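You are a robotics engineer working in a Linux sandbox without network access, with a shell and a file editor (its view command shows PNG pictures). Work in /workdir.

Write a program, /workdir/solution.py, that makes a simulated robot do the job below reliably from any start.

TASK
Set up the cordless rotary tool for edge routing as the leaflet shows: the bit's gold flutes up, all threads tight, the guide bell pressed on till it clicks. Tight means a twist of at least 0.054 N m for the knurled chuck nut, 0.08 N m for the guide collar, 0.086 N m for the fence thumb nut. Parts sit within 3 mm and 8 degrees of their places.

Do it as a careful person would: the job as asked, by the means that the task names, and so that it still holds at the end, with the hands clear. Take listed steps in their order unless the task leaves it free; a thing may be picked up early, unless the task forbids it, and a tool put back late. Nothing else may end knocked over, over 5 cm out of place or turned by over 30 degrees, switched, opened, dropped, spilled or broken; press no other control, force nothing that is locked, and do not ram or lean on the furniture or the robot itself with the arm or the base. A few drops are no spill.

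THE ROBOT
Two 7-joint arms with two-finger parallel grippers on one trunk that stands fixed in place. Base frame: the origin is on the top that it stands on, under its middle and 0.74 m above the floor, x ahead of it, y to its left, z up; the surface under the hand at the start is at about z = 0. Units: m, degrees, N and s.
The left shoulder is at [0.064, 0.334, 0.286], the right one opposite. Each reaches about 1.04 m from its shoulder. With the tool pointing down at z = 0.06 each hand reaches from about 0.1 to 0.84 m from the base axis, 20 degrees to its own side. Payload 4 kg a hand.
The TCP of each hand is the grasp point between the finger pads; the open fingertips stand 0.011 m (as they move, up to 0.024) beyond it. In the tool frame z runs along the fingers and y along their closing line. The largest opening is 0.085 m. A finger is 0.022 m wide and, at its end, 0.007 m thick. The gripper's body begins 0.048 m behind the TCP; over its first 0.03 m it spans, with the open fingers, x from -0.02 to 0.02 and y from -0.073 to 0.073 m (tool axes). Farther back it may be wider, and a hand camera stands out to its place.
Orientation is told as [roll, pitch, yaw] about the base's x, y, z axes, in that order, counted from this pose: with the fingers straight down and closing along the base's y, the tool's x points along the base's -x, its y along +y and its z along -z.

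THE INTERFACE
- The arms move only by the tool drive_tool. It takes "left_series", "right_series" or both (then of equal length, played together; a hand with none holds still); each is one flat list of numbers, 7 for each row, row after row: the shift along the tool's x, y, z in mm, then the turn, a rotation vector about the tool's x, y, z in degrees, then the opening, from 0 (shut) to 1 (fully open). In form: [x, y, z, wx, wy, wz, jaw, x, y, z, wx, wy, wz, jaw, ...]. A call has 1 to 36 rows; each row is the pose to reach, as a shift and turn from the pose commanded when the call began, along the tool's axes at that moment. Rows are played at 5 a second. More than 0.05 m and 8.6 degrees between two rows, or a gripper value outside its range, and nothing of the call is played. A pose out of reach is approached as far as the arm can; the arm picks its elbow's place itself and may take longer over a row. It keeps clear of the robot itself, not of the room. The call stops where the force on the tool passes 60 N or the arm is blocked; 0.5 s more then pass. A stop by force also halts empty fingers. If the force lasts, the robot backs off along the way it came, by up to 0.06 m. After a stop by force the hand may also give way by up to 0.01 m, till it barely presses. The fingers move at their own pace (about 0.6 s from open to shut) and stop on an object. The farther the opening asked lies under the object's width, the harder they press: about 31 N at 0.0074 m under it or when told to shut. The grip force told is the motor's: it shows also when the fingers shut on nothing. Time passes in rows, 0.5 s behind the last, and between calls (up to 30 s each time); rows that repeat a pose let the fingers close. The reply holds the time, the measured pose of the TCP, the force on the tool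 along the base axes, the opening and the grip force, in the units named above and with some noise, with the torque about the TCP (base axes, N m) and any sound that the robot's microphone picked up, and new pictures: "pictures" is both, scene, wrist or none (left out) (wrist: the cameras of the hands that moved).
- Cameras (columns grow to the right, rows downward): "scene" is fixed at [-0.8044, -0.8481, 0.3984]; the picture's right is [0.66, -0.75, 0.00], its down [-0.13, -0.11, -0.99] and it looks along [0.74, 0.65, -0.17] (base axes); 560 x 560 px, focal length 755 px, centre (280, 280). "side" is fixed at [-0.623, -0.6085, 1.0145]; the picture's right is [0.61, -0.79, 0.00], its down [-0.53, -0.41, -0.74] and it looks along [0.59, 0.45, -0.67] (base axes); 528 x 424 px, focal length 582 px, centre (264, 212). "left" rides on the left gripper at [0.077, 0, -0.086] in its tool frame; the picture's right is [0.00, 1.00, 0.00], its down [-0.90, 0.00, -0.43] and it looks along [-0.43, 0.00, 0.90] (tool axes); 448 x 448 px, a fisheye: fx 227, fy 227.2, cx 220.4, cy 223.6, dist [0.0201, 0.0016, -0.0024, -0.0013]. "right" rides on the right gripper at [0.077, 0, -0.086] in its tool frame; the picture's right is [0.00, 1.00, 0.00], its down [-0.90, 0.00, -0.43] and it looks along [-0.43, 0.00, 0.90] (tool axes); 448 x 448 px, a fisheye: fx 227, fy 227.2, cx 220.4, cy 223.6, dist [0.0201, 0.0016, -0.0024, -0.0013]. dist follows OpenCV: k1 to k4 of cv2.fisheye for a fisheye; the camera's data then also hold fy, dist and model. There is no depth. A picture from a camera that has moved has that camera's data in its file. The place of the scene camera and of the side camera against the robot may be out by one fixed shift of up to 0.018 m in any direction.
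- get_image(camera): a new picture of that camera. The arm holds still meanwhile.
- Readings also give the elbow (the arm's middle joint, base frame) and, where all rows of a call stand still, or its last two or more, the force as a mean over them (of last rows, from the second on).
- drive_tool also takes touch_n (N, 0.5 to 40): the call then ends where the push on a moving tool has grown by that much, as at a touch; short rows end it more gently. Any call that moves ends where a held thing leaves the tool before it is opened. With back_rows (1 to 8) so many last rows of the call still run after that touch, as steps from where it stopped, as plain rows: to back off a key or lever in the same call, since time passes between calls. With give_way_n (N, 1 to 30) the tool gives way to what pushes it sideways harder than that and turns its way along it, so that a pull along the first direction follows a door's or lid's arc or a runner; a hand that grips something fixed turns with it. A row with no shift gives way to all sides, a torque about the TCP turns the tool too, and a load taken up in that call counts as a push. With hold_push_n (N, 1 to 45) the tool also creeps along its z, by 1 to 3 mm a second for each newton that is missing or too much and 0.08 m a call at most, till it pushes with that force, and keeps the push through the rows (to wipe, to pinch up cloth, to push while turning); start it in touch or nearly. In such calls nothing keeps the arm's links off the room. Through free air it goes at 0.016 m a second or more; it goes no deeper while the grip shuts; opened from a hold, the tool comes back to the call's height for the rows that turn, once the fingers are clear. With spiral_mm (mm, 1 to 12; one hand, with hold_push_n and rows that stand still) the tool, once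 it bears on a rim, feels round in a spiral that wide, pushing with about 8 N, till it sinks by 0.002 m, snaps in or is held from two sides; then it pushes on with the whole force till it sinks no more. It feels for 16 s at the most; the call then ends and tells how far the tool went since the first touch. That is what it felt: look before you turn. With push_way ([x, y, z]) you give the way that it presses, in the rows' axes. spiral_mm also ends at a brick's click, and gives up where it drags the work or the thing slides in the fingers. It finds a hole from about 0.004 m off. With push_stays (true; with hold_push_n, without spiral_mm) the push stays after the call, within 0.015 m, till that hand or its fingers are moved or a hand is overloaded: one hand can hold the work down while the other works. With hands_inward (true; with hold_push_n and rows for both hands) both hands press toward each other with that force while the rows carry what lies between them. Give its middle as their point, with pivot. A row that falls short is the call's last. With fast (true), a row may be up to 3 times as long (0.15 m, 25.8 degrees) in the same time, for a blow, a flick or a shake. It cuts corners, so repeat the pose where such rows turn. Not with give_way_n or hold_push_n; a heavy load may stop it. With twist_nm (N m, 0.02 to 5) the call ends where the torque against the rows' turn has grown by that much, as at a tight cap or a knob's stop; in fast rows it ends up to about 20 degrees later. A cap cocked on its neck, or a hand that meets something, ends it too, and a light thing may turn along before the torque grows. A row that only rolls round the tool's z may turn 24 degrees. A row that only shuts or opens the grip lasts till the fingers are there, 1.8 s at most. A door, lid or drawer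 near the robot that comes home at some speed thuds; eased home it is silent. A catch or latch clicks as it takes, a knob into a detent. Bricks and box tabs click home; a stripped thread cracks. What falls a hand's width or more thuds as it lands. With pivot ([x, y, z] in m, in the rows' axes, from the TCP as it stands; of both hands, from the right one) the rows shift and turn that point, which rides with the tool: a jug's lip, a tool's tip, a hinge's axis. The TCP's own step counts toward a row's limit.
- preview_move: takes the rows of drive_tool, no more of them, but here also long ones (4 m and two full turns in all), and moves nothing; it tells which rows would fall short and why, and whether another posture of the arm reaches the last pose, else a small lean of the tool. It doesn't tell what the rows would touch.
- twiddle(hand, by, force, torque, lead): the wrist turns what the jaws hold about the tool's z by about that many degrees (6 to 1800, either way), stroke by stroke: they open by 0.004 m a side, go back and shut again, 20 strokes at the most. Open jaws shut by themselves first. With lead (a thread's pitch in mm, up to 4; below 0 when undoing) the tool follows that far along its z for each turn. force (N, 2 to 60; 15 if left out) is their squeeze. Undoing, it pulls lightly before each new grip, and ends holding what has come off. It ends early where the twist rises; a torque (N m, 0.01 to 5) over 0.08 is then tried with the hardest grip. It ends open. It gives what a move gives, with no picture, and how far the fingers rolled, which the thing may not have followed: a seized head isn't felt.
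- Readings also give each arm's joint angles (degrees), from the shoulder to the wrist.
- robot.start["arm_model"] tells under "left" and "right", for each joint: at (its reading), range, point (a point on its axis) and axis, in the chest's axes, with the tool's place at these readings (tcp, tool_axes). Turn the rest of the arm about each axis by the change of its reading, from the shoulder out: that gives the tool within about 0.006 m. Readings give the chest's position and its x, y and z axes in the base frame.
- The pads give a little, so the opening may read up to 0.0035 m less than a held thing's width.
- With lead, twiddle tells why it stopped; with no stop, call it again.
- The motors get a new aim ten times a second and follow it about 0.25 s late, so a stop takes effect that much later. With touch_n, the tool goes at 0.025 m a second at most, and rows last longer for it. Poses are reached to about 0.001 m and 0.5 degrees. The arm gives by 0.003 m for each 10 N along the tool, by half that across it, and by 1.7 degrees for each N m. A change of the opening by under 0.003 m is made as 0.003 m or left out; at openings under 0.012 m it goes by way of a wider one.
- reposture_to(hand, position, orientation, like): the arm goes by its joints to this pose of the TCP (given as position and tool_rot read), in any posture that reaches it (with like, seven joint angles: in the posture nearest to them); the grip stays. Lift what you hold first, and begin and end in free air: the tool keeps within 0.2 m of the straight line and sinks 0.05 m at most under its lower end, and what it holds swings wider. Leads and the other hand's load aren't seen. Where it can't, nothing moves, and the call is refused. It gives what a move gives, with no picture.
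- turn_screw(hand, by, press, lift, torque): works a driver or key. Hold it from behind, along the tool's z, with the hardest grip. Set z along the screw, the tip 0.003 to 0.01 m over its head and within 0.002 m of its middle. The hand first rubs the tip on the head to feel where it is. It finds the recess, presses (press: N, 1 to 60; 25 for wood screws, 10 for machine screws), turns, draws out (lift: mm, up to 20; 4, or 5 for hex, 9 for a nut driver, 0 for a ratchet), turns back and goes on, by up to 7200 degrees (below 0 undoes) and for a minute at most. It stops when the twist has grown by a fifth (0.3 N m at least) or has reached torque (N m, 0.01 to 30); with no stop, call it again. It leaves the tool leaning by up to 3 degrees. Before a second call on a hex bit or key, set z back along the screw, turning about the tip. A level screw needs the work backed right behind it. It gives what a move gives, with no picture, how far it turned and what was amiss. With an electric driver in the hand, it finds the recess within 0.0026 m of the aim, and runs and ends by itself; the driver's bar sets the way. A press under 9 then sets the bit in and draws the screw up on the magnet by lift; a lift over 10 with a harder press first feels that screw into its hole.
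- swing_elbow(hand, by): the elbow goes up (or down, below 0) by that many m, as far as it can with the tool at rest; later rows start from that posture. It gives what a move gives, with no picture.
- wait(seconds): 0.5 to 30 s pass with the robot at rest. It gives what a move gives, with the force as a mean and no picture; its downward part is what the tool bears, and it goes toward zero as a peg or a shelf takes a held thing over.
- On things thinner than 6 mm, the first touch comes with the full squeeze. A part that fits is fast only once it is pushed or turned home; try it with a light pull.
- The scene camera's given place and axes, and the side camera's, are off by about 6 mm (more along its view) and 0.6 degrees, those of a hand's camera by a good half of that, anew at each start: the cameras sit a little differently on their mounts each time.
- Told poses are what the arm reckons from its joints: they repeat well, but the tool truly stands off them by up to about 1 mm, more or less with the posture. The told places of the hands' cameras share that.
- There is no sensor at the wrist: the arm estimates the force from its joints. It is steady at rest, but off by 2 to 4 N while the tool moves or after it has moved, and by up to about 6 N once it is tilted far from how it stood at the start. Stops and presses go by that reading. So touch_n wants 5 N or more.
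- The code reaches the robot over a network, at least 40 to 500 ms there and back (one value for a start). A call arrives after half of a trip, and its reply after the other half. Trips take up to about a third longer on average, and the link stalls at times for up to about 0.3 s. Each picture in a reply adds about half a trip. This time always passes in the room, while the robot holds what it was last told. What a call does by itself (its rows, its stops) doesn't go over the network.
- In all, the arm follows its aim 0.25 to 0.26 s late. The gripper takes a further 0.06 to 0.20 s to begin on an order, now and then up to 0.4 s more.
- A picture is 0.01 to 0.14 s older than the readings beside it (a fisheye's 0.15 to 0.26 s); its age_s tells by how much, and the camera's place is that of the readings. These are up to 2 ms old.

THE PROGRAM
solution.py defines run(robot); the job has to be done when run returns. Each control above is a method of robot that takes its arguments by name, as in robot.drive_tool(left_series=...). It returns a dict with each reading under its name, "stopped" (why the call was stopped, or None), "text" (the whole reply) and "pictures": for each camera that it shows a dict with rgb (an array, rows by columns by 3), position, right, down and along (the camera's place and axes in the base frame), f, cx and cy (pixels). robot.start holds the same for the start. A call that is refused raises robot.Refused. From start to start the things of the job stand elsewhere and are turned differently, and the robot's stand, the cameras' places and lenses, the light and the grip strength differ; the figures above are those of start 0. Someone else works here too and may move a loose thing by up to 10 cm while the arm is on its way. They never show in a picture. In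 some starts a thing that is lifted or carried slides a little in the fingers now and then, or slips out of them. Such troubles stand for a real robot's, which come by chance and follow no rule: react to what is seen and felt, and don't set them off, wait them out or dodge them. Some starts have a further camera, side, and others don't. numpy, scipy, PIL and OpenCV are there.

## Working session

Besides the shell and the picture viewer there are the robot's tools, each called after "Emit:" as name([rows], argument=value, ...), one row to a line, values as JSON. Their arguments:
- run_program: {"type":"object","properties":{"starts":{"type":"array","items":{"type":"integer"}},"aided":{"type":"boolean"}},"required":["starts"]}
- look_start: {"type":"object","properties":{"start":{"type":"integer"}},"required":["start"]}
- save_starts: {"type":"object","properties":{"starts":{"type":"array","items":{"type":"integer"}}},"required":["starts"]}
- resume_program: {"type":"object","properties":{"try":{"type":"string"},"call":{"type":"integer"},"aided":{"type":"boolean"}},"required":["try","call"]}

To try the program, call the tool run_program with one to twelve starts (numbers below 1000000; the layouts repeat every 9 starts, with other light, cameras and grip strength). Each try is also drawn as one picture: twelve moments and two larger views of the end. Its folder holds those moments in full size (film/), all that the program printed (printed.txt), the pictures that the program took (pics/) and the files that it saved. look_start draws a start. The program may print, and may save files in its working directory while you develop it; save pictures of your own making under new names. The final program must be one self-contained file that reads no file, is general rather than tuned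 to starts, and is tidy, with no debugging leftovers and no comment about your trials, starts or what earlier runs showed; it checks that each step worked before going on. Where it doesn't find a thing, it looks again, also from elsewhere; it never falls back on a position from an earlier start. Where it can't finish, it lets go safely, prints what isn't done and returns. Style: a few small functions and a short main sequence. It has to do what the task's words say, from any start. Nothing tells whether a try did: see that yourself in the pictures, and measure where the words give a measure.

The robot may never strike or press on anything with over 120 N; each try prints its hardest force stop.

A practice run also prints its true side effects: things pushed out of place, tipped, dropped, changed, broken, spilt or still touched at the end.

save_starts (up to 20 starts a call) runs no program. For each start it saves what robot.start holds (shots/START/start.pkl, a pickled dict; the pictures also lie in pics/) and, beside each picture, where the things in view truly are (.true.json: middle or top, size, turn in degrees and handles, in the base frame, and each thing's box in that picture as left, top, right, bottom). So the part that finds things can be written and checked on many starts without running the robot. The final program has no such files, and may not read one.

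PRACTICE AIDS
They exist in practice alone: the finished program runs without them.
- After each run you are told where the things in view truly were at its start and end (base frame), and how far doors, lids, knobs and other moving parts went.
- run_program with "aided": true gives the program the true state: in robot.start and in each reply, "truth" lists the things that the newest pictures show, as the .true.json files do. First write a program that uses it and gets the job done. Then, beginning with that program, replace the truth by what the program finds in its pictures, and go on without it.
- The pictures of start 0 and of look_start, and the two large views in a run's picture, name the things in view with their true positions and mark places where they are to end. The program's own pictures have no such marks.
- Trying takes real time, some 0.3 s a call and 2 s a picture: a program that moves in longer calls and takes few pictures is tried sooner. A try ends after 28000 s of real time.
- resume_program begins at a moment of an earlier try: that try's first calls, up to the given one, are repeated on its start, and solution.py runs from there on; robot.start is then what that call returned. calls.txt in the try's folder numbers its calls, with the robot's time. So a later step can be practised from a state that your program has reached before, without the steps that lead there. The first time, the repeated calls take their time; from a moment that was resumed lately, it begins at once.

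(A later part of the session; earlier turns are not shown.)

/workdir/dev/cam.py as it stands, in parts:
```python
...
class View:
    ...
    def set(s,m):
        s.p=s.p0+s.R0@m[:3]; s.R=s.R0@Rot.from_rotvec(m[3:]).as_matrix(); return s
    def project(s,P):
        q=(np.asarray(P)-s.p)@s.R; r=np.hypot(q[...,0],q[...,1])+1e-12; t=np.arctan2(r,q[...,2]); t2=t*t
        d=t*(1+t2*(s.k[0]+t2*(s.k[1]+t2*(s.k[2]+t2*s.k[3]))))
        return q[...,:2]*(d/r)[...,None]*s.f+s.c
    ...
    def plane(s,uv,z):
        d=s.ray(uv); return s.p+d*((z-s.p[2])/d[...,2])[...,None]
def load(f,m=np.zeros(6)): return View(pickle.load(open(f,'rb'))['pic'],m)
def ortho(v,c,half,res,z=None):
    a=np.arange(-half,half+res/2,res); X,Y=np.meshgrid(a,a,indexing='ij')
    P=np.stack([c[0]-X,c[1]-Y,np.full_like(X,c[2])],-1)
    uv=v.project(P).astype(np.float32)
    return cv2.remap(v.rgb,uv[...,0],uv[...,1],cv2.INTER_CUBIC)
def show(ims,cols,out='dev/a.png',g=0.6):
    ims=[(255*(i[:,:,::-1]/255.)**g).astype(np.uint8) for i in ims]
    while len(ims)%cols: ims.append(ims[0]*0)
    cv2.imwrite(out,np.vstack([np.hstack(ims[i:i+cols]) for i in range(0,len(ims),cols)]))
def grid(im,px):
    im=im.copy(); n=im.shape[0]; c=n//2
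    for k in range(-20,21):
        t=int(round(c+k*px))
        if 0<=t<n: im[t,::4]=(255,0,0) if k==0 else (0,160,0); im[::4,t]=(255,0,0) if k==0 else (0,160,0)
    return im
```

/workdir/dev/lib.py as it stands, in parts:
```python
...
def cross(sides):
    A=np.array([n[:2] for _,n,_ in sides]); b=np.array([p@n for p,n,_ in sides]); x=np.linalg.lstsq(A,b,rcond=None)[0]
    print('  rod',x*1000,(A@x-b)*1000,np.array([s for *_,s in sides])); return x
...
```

View /workdir/dev/a.png

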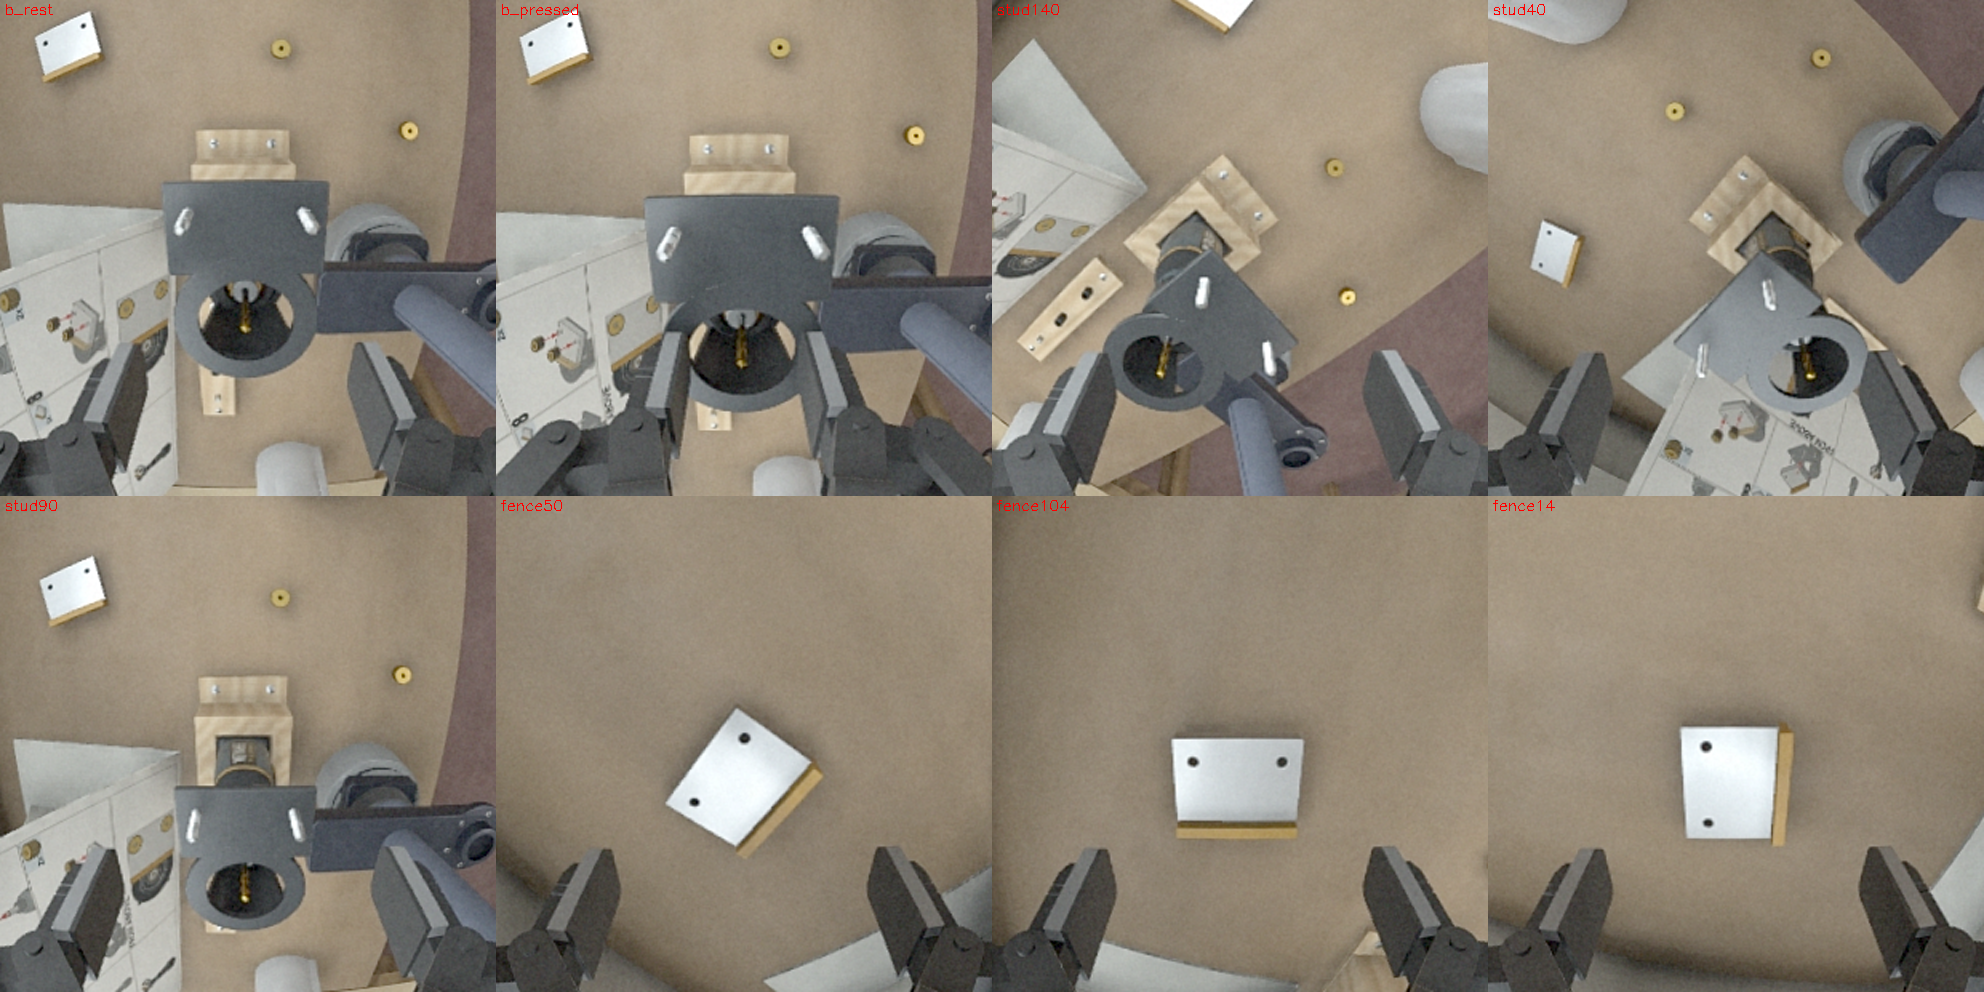

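```bash
cd /workdir; cat > dev/fit.py <<'E'
import sys; sys.path.insert(0,'dev')
from cam import *
def sample(img,uv):
    uv=uv.astype(np.float32); sh=uv.shape[:-1]; uv=uv.reshape(-1,uv.shape[-2],2)
    return cv2.remap(img,uv[...,0],uv[...,1],cv2.INTER_CUBIC).reshape(sh+img.shape[2:])
def circle(r,z,sign=0,c=(0,0),a0=0,a1=360,n=32):
    t=np.radians(np.linspace(a0,a1,n,endpoint=False)+(a1-a0)/n/2); e=np.c_[np.cos(t),np.sin(t)]
    return np.c_[(c+r*e)*1e-3,np.full(n,z*1e-3),e,np.full(n,sign)]
def line(a,b,z,sign=0,n=12):
    a,b=np.array(a,float),np.array(b,float); t=(np.arange(n)+.5)/n; d=(b-a)/np.linalg.norm(b-a)
    return np.c_[(a+t[:,None]*(b-a))*1e-3,np.full(n,z*1e-3),np.tile([d[1],-d[0]],(n,1)),np.full(n,sign)]
def place(shape,pose):
    c,s=np.cos(np.radians(pose[3])),np.sin(np.radians(pose[3])); R=np.array([[c,-s,0],[s,c,0],[0,0,1]])
    return shape[:,:3]@R.T+pose[:3],np.c_[shape[:,3:5],0*shape[:,0]]@R.T
def snap(v,shape,pose,reach=2.5):
    P,N=place(shape,pose); uv=v.project(P); T=v.project(P+1e-4*np.cross([0,0,1],N))-uv; T/=np.linalg.norm(T,axis=1)[:,None]
    M=np.c_[T[:,1],-T[:,0]]; M*=np.sign(((v.project(P+1e-4*N)-uv)*M).sum(1))[:,None]
    a=np.arange(-reach-.5,reach+.51,0.1)
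    img=cv2.GaussianBlur(v.rgb.astype(np.float32),(0,0),0.6)
    prof=sum(sample(img,uv[:,None]+a[None,:,None]*M[:,None]+k*T[:,None]) for k in (-.6,0,.6))/3
    g=prof[:,10:]-prof[:,:-10]; a=a[5:-5]
    s=np.where(shape[:,5:6]!=0,g.mean(2)*shape[:,5:6],np.linalg.norm(g,axis=2)/3**.5)
    i=np.argmax(s,1); st=s[np.arange(len(i)),i]; ok=(i>0)&(i<len(a)-1)&(st>4)
    return uv+a[i,None]*M,M,ok*np.minimum(1,st/15)
def draw(v,shape,pose,half=0.05,res=0.0002,z=None):
    P,_=place(shape,pose); c=np.array([*P.mean(0)[:2],P[:,2].mean() if z is None else z]); im=ortho(v,c,half,res)
    Q=v.plane(v.project(P),c[2])
    for q in Q: cv2.circle(im,(int(round((c[1]-q[1]+half)/res)),int(round((c[0]-q[0]+half)/res))),1,(255,0,0),-1)
    return im
E
cat > dev/t1.py <<'E'
import sys; sys.path.insert(0,'dev')
from fit import *
m0=np.r_[np.array([-1.79,-3.67,0.26])*1e-3,np.radians([.07,-.04,0])]
D='runs/011_start17/'; E='runs/012_start17/'
def fence(g): # origin between holes, +x toward rear
    h,w,rear,front,lip,zt,r=g
    return np.vstack([circle(r,zt,1,(0,h),n=12),circle(r,zt,1,(0,-h),n=12),line((rear,-w+2),(rear,w-2),zt,-1),line((rear-2,w),(front+4,w),zt,-1),line((front+4,-w),(rear-2,-w),zt,-1),line((lip,w-2),(lip,-w+2),17,0)])
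def bell(g):
    ro,ri,w,a,b,zt=g
    return np.vstack([circle(ro,zt,0,a0=55,a1=305),circle(ri,zt),line((b,-w+2),(b,w-2),zt),line((b-2,w),(a+2,w),zt),line((a+2,-w),(b-2,-w),zt)])
def thumb(g): return np.vstack([circle(g[0],14,1,n=12),circle(g[1],14,0)])
items=[(fence,[.2836,-.2175,0,-76],[E+'fence50',E+'fence104',E+'fence14',D+'bell140',D+'bell90',D+'bell30'],0),
 (bell,[.178,-.2065,0,-92],[D+'bell140',D+'bell90',D+'bell30',D+'bell_pre'],1),
 (bell,[.125,-.05,0.153,-90],[E+'stud140',E+'stud90',E+'stud40'],1),
 (thumb,[.0934,-.186,0,0],[D+'thumb0',D+'thumb1',D+'thumb2',D+'bell140',D+'bell_pre',E+'stud140',E+'stud40',E+'b_rest'],2)]
G=[np.array([20,29,9,-34,-39,12,2.4]),np.array([29,19,29,21,56,55.]),np.array([1.9,8])]
V=[[load(f+'.pkl',m0) for f in it[2]] for it in items]
sc=np.r_[[1e-3]*3,[np.radians(1)]*3]
x=np.r_[m0/sc,np.concatenate([np.array(it[1])*[1e3,1e3,1e3,1] for it in items]),np.concatenate(G)]; x0=x.copy()
def un(x):
    return x[:6]*sc,x[6:22].reshape(4,4)*[1e-3,1e-3,1e-3,1],[x[22:29],x[29:35],x[35:]]
for reach in (4,3,2.5,2,1.5,1.5):
    m,poses,g=un(x); obs=[[snap(v.set(m),it[0](g[it[3]]),p,reach) for v in vs] for it,p,vs in zip(items,poses,V)]
    def f(x):
        m,poses,g=un(x); o=[(x[:3])*0.1,x[3:6]*1,(x-x0)[[8,12,20,21]]*30,(x-x0)*0.01]
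        for it,p,vs,ob in zip(items,poses,V,obs):
            P,_=place(it[0](g[it[3]]),p)
            for v,(uv,M,w) in zip(vs,ob): o.append(((v.set(m).project(P)-uv)*M).sum(1)*w)
        return np.concatenate(o)
    r=least_squares(f,x,loss='cauchy',f_scale=0.3); x=r.x
    print(reach,np.median(abs(r.fun)),x[:6]); 
print(x[6:22].reshape(4,4)); print(un(x)[2])
m,poses,g=un(x)
show([draw(v.set(m),it[0](g[it[3]]),p) for it,p,vs in list(zip(items,poses,V))[:3] for v in vs[:4]],4)
E
python3 dev/t1.py
```

```text
4 0.19399804212422866 [-2.44 -4.44  6.13 -0.3   0.11  0.14]
3 0.17456417595057436 [-2.59 -4.27  6.04 -0.22  0.16  0.16]
2.5 0.18896957536843245 [-2.55 -4.32  6.03 -0.24  0.15  0.16]
2 0.19518107383287314 [-2.53 -4.33  6.04 -0.24  0.14  0.16]
1.5 0.17765090091354407 [-2.56 -4.34  6.04 -0.25  0.15  0.17]
1.5 0.1792564604768709 [-2.61 -4.35  6.06 -0.25  0.16  0.17]
[[ 283.73 -215.48   -0.    -76.31]
 [ 178.61 -207.83   -0.    -92.45]
 [ 125.85  -50.09  153.6   -90.03]
 [  93.69 -185.63    0.     -0.  ]]
[array([ 19.95,  29.02,  10.98, -32.17, -36.9 ,   9.98,   2.44]), array([28.8 , 18.87, 28.7 , 27.57, 56.55, 53.02]), array([1.98, 7.59])]
```

View /workdir/dev/a.png

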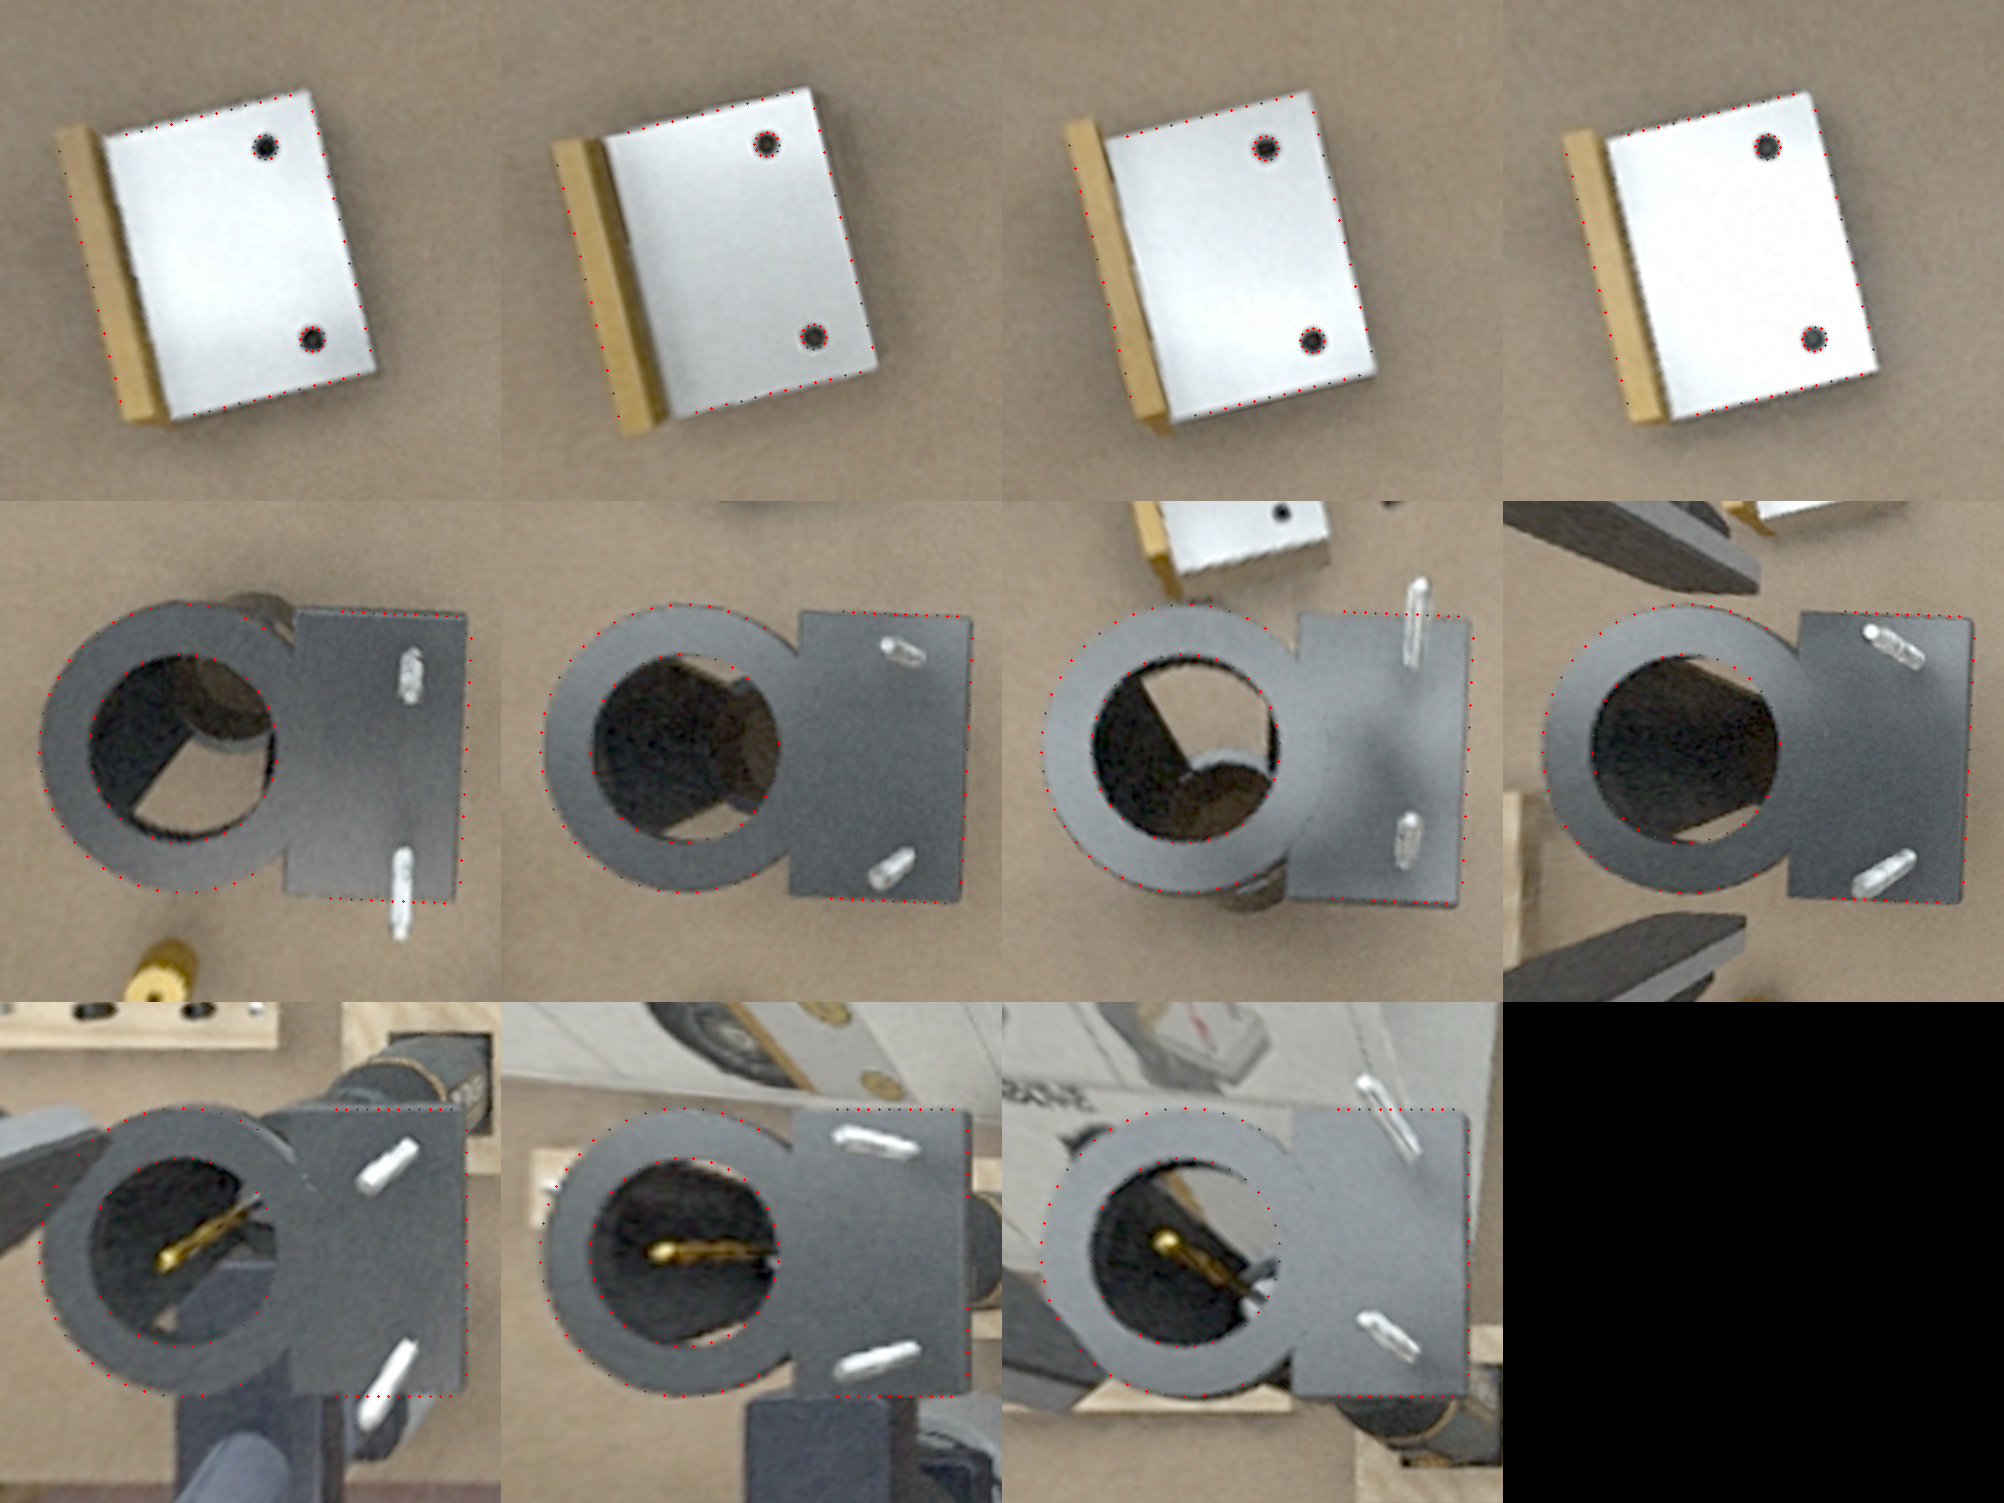

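```bash
cd /workdir
cat > dev/t2.py <<'E'
import sys; sys.path.insert(0,'dev')
from fit import *
D='runs/009_start17/'; E='runs/010_start17/'; F='runs/011_start17/'
m0=pickle.load(open(D+'nut_pre.pkl','rb'))['mount']; print(m0*1000)
def two(g): return np.vstack([circle(g[0],0,1,n=16),circle(g[1],0,0)])
items=[(two,[.125,-.05,.167,0],[D+'shaft0',D+'shaft1',D+'shaft2'],0),
 (two,[.155,.08,.033,0],[D+'collet0',D+'collet1',D+'collet2',D+'collet_pre'],1),
 (two,[.148,.156,.034,0],[D+'nut0',D+'nut1',D+'nut2',D+'nut_pre',D+'bit0',D+'bit1',D+'bit2',D+'collet_pre',E+'collar0'][:-1],2),
 (two,[.055,.103,.033,0],[E+'collar0',E+'collar1',E+'collar2',E+'collar_pre',D+'nut1',D+'bit1'],3)]
G=[[2.8,4.3],[1.8,3.6],[1.9,6.4],[10.8,14]]
V=[[load(f+'.pkl',m0) for f in it[2]] for it in items]
sc=np.r_[[1e-3]*3,[np.radians(1)]*3]
x=np.r_[m0/sc,np.concatenate([np.array(it[1])*[1e3,1e3,1e3,1] for it in items]),np.concatenate(G)]; x0=x.copy()
def un(x):
    return x[:6]*sc,x[6:22].reshape(4,4)*[1e-3,1e-3,1e-3,1],x[22:].reshape(4,2)
for reach in (2,2,2,2,1.5,1.5):
    m,poses,g=un(x); obs=[[snap(v.set(m),it[0](g[it[3]]),p,reach) for v in vs] for it,p,vs in zip(items,poses,V)]
    def f(x):
        m,poses,g=un(x); o=[(x[:3])*0.1,x[3:6]*1,(x-x0)[[8,12,16,20]]*2,(x-x0)*0.01]
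        for it,p,vs,ob in zip(items,poses,V,obs):
            P,_=place(it[0](g[it[3]]),p)
            for v,(uv,M,w) in zip(vs,ob): o.append(((v.set(m).project(P)-uv)*M).sum(1)*w)
        return np.concatenate(o)
    r=least_squares(f,x,loss='cauchy',f_scale=0.3); x=r.x
    print(reach,np.median(abs(r.fun)),x[:6]); 
print(x[6:22].reshape(4,4)); print(un(x)[2])
m,poses,g=un(x)
ims=[draw(v.set(m),it[0](g[it[3]]),p,0.02,0.0001) for it,p,vs in list(zip(items,poses,V)) for v in (vs+vs)[:4]]
ml=np.r_[np.array([-2.6,-4.35,6.06])*1e-3,np.radians([-.25,.16,.17])]
ims=ims[:3]+ims[4:6]+ims[8:10]+ims[11:16]+[grid(ortho(load(F+f+'.pkl',ml),[.1258,-.05,z],0.02,0.0001),50) for f,z in (('top30',.18),('top90',.18),('top150',.18))]
show(ims,5)
E
python3 dev/t2.py
```

```text
[-0.25  1.45 -0.51 -0.39  1.28  0.64]
2 0.08449936984313572 [-0.87  1.09 -3.11 -0.04  0.37  0.1 ]
2 0.051335467885185025 [-1.42  0.4  -3.87 -0.32  0.56 -0.15]
2 0.08807804388171014 [-1.41  0.43 -3.96 -0.32  0.55 -0.12]
2 0.07347436572064639 [-1.58  0.7  -4.01 -0.23  0.6  -0.17]
1.5 0.0706149612019958 [-1.61  0.77 -3.99 -0.2   0.61 -0.21]
1.5 0.07353157161041668 [-1.54  0.76 -4.03 -0.21  0.58 -0.22]
[[125.18 -49.85 167.46   0.05]
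 [155.46  79.97  32.94   0.19]
 [148.31 155.86  33.99   1.09]
 [ 55.18 103.7   33.    -0.76]]
[[ 2.73  2.73]
 [ 2.15  2.13]
 [ 1.62  5.8 ]
 [26.56 30.98]]
```

View /workdir/dev/a.png

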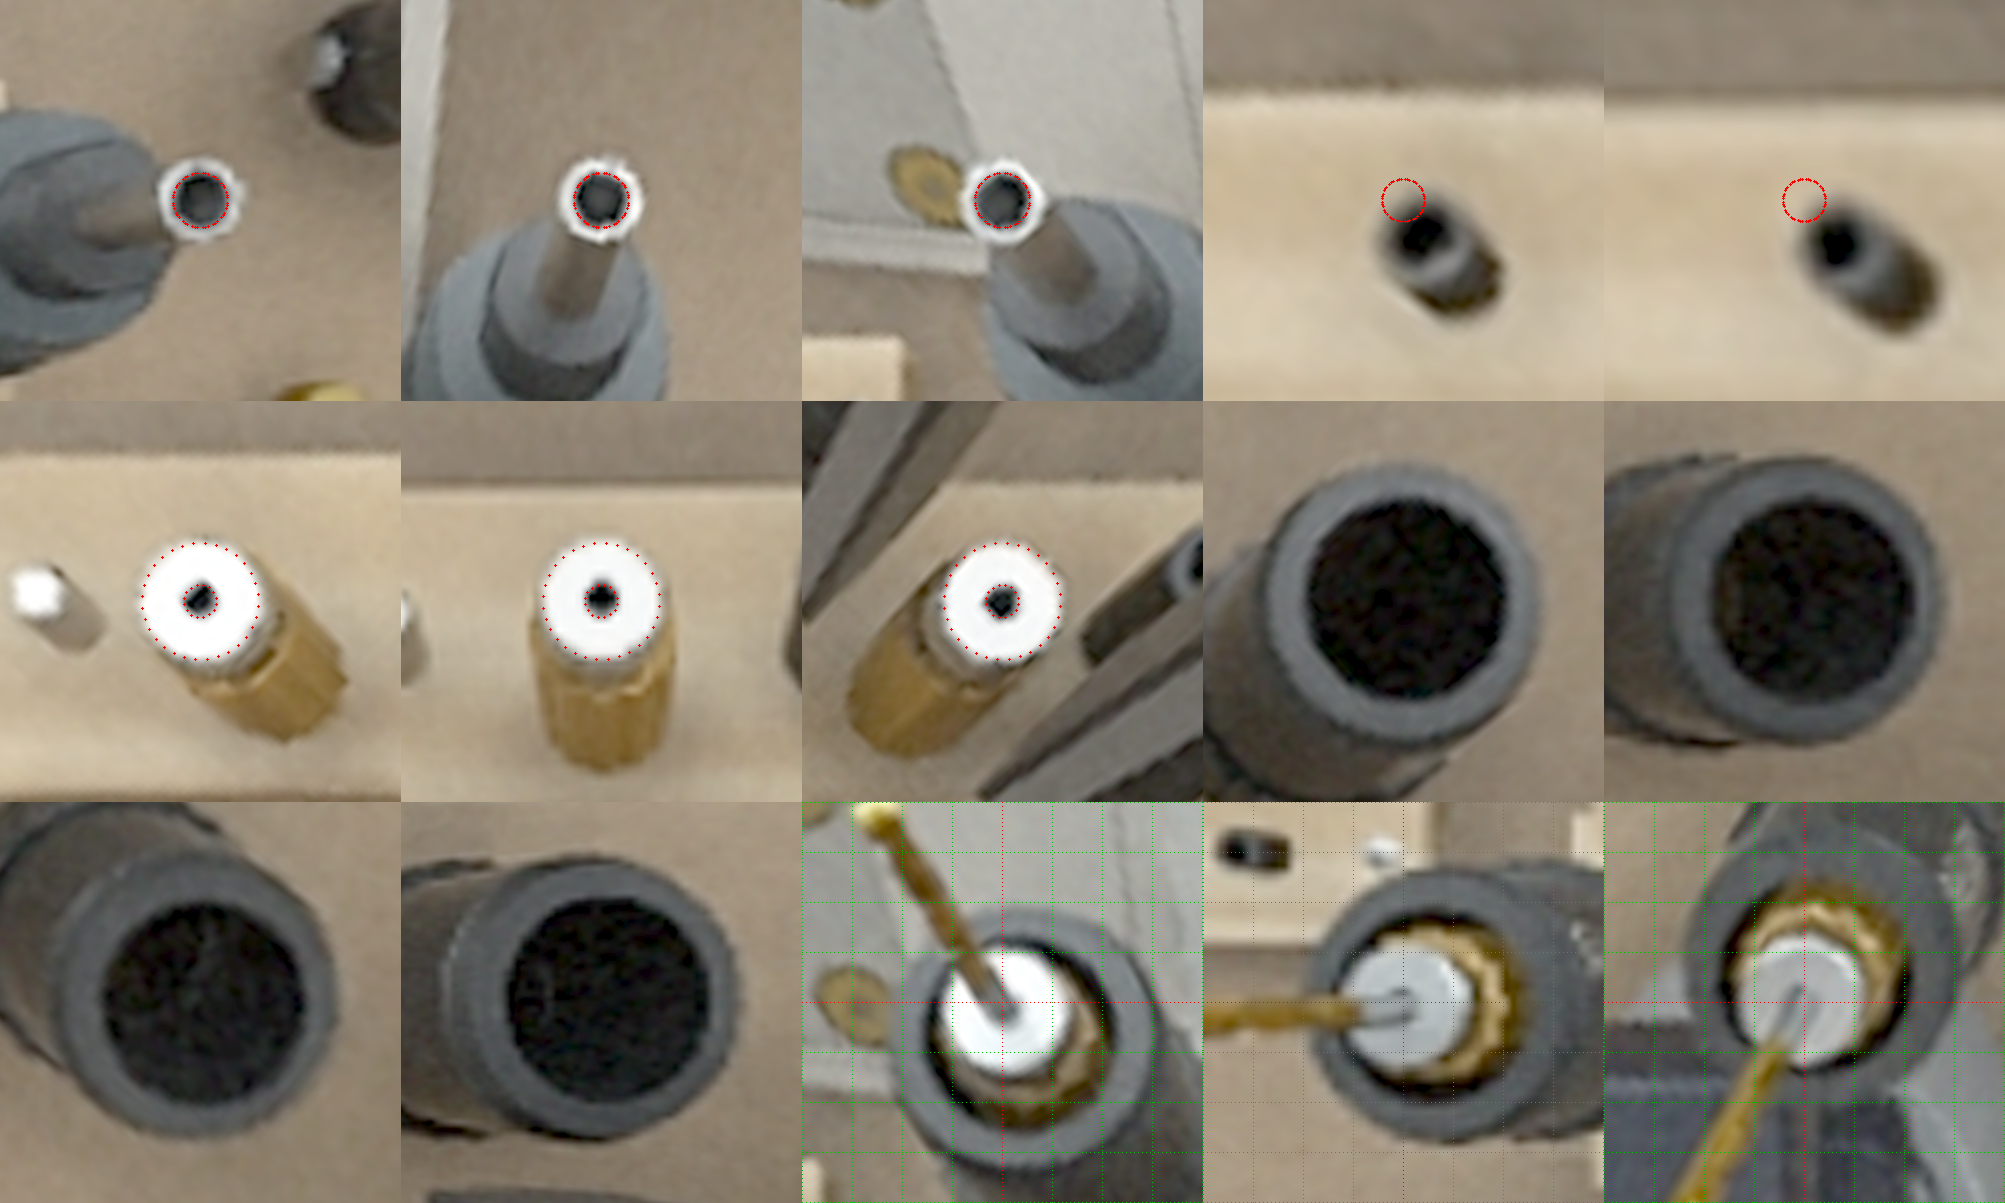

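```bash
cd /workdir; ls runs/012_start17/pics | tail -4; cat runs/012_start17/pics/$(ls runs/012_start17/pics | grep json | tail -1); echo; python3 - <<'E'
import pickle,json,glob,numpy as np
s=pickle.load(open('shots/17/start.pkl','rb'))
print(s.keys()); print(s['arm_model']['left'])
for k in range(9):
    T={}
    for f in glob.glob(f'shots/{k}/pics/*.true.json')+glob.glob(f'shots/{k+9}/pics/*.true.json'):
        for t in json.load(open(f))['things']: T[(t['name'],tuple(t['centre']))]=t
    print(k,'; '.join(f"{n.split()[-1] if 'thumb' not in n else 'thumb'} {c[0]*1000:.0f},{c[1]*1000:.0f},{t['yaw']:.0f}" for (n,c),t in sorted(T.items()) if n.split()[-1] in('fence','bell','nut','collar','tool') or n=='edge guide leaflet'))
E
grep -h "twid" runs/009_start17/printed.txt runs/010_start17/printed.txt | cut -c1-420
```

```text
496_left.json
496_left.png
500_left.json
500_left.png
{"position": [0.2056, -0.2224, 0.166], "right": [-0.2418, 0.9703, 0.0017], "down": [0.8747, 0.2172, 0.4334], "along": [0.4201, 0.1063, -0.9013], "f": 227.0, "cx": 220.4, "cy": 223.6, "fy": 227.2, "dist": [0.0201, 0.0016, -0.0024, -0.0013], "model": "fisheye", "age_s": 0.17}
dict_keys(['stopped', 'text', 't', 'left_position', 'left_tool_rot', 'left_contact_force', 'left_wrist_torque', 'left_grip_width', 'left_grasp_force', 'left_joint angles', 'left_elbow', 'right_position', 'right_tool_rot', 'right_contact_force', 'right_wrist_torque', 'right_grip_width', 'right_grasp_force', 'right_joint angles', 'right_elbow', 'chest position', 'chest axes', 'pictures', 'arm_model'])
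{'at': [30.91, 18.26, -17.24, 83.38, 5.44, 79.22, 131.72], 'range': [[-175.0, 175.0], [-126.0, 126.0], [-175.0, 175.0], [2.0, 145.0], [-175.0, 175.0], [-117.0, 117.0], [-175.0, 175.0]], 'point': [[0.06, 0.33, -0.1283], [0.0628, 0.3346, 0.0], [0.1226, 0.3062, 0.1998], [0.1745, 0.2681, 0.4002], [0.3058, 0.1108, 0.3617], [0.3749, 0.0329, 0.3418], [0.3747, 0.0329, 0.1743]], 'axis': [[0.0, 0.0, -1.0], [0.5136, 0.858, 0.0], [0.2688, -0.1609, 0.9497], [0.7321, 0.6748, -0.0929], [0.6527, -0.734, -0.1878], [0.7473, 0.6645, 0.0002], [-0.0003, 0.0007, -1.0]], 'slides': [False, False, False, False, False, False, False], 'tcp': [0.3746, 0.033, 0.0323], 'tool_axes': [[-1.0, 0.0013, 0.0003], [0.0013, 1.0, 0.0007], [-0.0003, 0.0007, -1.0]]}
0 tool 125,-50,-90; fence 300,-306,-117; leaflet 311,76,-97; thumb 37,-115,-107; thumb 80,-207,-65; bell 162,-203,-87; collar 65,132,-57; nut 166,168,-89
1 tool 125,-50,-90; fence 268,-243,-59; leaflet 341,105,-88; thumb 27,-140,-103; thumb 81,-196,-103; bell 170,-224,-68; collar 79,120,-119; nut 163,188,-95
2 tool 125,-50,-90; fence 260,-335,-70; leaflet 301,150,-93; thumb -30,-251,-72; thumb -29,-251,-72; thumb 129,-213,-98; bell 272,-203,-94; collar 29,106,-91; nut 153,165,-100; nut 153,166,-100
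3 tool 125,-50,-90; fence 266,-300,-76; leaflet 295,155,-91; thumb -11,-187,-78; thumb 58,-206,-110; bell 132,-179,-94; collar 64,118,-86; nut 161,157,-94
4 tool 125,0,-90; fence 256,-209,-95; leaflet 333,119,-91; thumb 8,-130,-103; thumb 14,-88,-81; bell 150,-155,-111; collar 34,123,-96; nut 141,235,-90
5 tool 125,-50,-90; fence 228,-331,-72; leaflet 307,139,-85; thumb 12,-135,-110; thumb 50,-111,-95; bell 211,-179,-99; collar 87,149,-114; nut 165,177,-88
6 tool 125,-50,-90; fence 160,-338,-104; leaflet 311,96,-86; thumb -45,-201,-107; thumb 88,-151,-123; bell 227,-228,-114; collar 10,93,-102; nut 164,190,-85
7 tool 125,-50,-90; fence 290,-298,-112; leaflet 313,86,-82; thumb 24,-252,-70; thumb 58,-183,-91; bell 173,-202,-92; collar 91,151,-86; nut 164,167,-89
8 tool 125,-50,-90; fence 280,-203,-76; leaflet 303,159,-96; thumb -25,-122,-112; thumb 93,-186,-108; bell 178,-221,-92; collar 55,103,-70; nut 148,156,-91
r twid [125.4 -50.4 193.2] err [ 0.1 -0.4 -0.8] f [ 1.1 -0.9  0.9] tz -0.04 w 0.0229 0.1 q [ 111    6   38  125   -5   50 -115] fingers rolled: 360.0|strokes: 3
r twid [124.7 -50.8 192.3] err [-0.7 -0.4 -0.9] f [0.1 0.8 0.4] tz 0.04 w 0.0229 0.2 q [  74    6   -2  124    0   50 -122] fingers rolled: 360.0|strokes: 3
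r twid [125.4 -50.5 191.8] err [ 0.7  0.3 -0.5] f [-0.2 -2.4  1.6] tz 0.19 w 0.0232 0.1 q [ 59   7 -18 124   2  50 -62] fingers rolled: 329.0|strokes: 4|stopped: the twist at the wrist rose to the torque asked for
r twid [125.7 -50.1 191.3] err [ 0.1  0.3 -0.2] f [ 2.  -1.1  2.7] tz -0.08 w 0.0223 0.1 q [ 59   7 -19 124   2  49 -64] fingers rolled: 1.0|strokes: 2|stopped: the twist at the wrist rose to the torque asked for
r twid [125.2 -50.4 191.1] err [-0.5 -0.3 -0.2] f [ 1.1 -0.4  0.5] tz 0.08 w 0.0229 0.1 q [ 60   7 -18 124   2  49 -73] fingers rolled: 2.0|strokes: 2|stopped: the twist at the wrist rose to the torque asked for
r twid [126.1 -50.3 183.1] err [ 0.54  0.16 -0.47] f [1.1 1.  1.1] tz 0.14 w 0.0437 0.0 q [ 65   8 -13 124   2  48 -79] fingers rolled: 360.0|strokes: 3
r twid [124.6 -50.8 181. ] err [-1.5 -0.5 -2.1] f [ 1.6 -1.   2.9] tz 0.2 w 0.0437 0.1 q [ 52   9 -28 124   6  48 -17] fingers rolled: 323.0|strokes: 4|stopped: the twist at the wrist rose to the torque asked for
```

```bash
cd /workdir; cat > dev/t1.py <<'E'
import sys; sys.path.insert(0,'dev')
from fit import *
m=np.r_[np.array([-1.54,.76,-4.03])*1e-3,np.radians([-.21,.58,-.22])]
ml=np.r_[np.array([-2.6,-4.35,6.06])*1e-3,np.radians([-.25,.16,.17])]
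ims=[]
for z in (0.05,0.06):
  for f,mm in (('runs/003_start17/tool0',m),('runs/012_start17/stud140',ml),('runs/012_start17/stud40',ml),('runs/012_start17/stud90',ml)):
    ims.append(grid(ortho(load(f+'.pkl',mm),[.125,-.05,z],0.075,0.0003),10/.3))
for f,mm in (('runs/003_start17/rack0',m),('runs/009_start17/nut1',m),('runs/009_start17/bit0',m),('runs/009_start17/bit2',m)):
    ims.append(grid(ortho(load(f+'.pkl',mm),[.155,.13,.012],0.1,0.0004),25))
show([i[:500,:500] for i in ims],4)
E
python3 dev/t1.py
```

```text
(no output)
```

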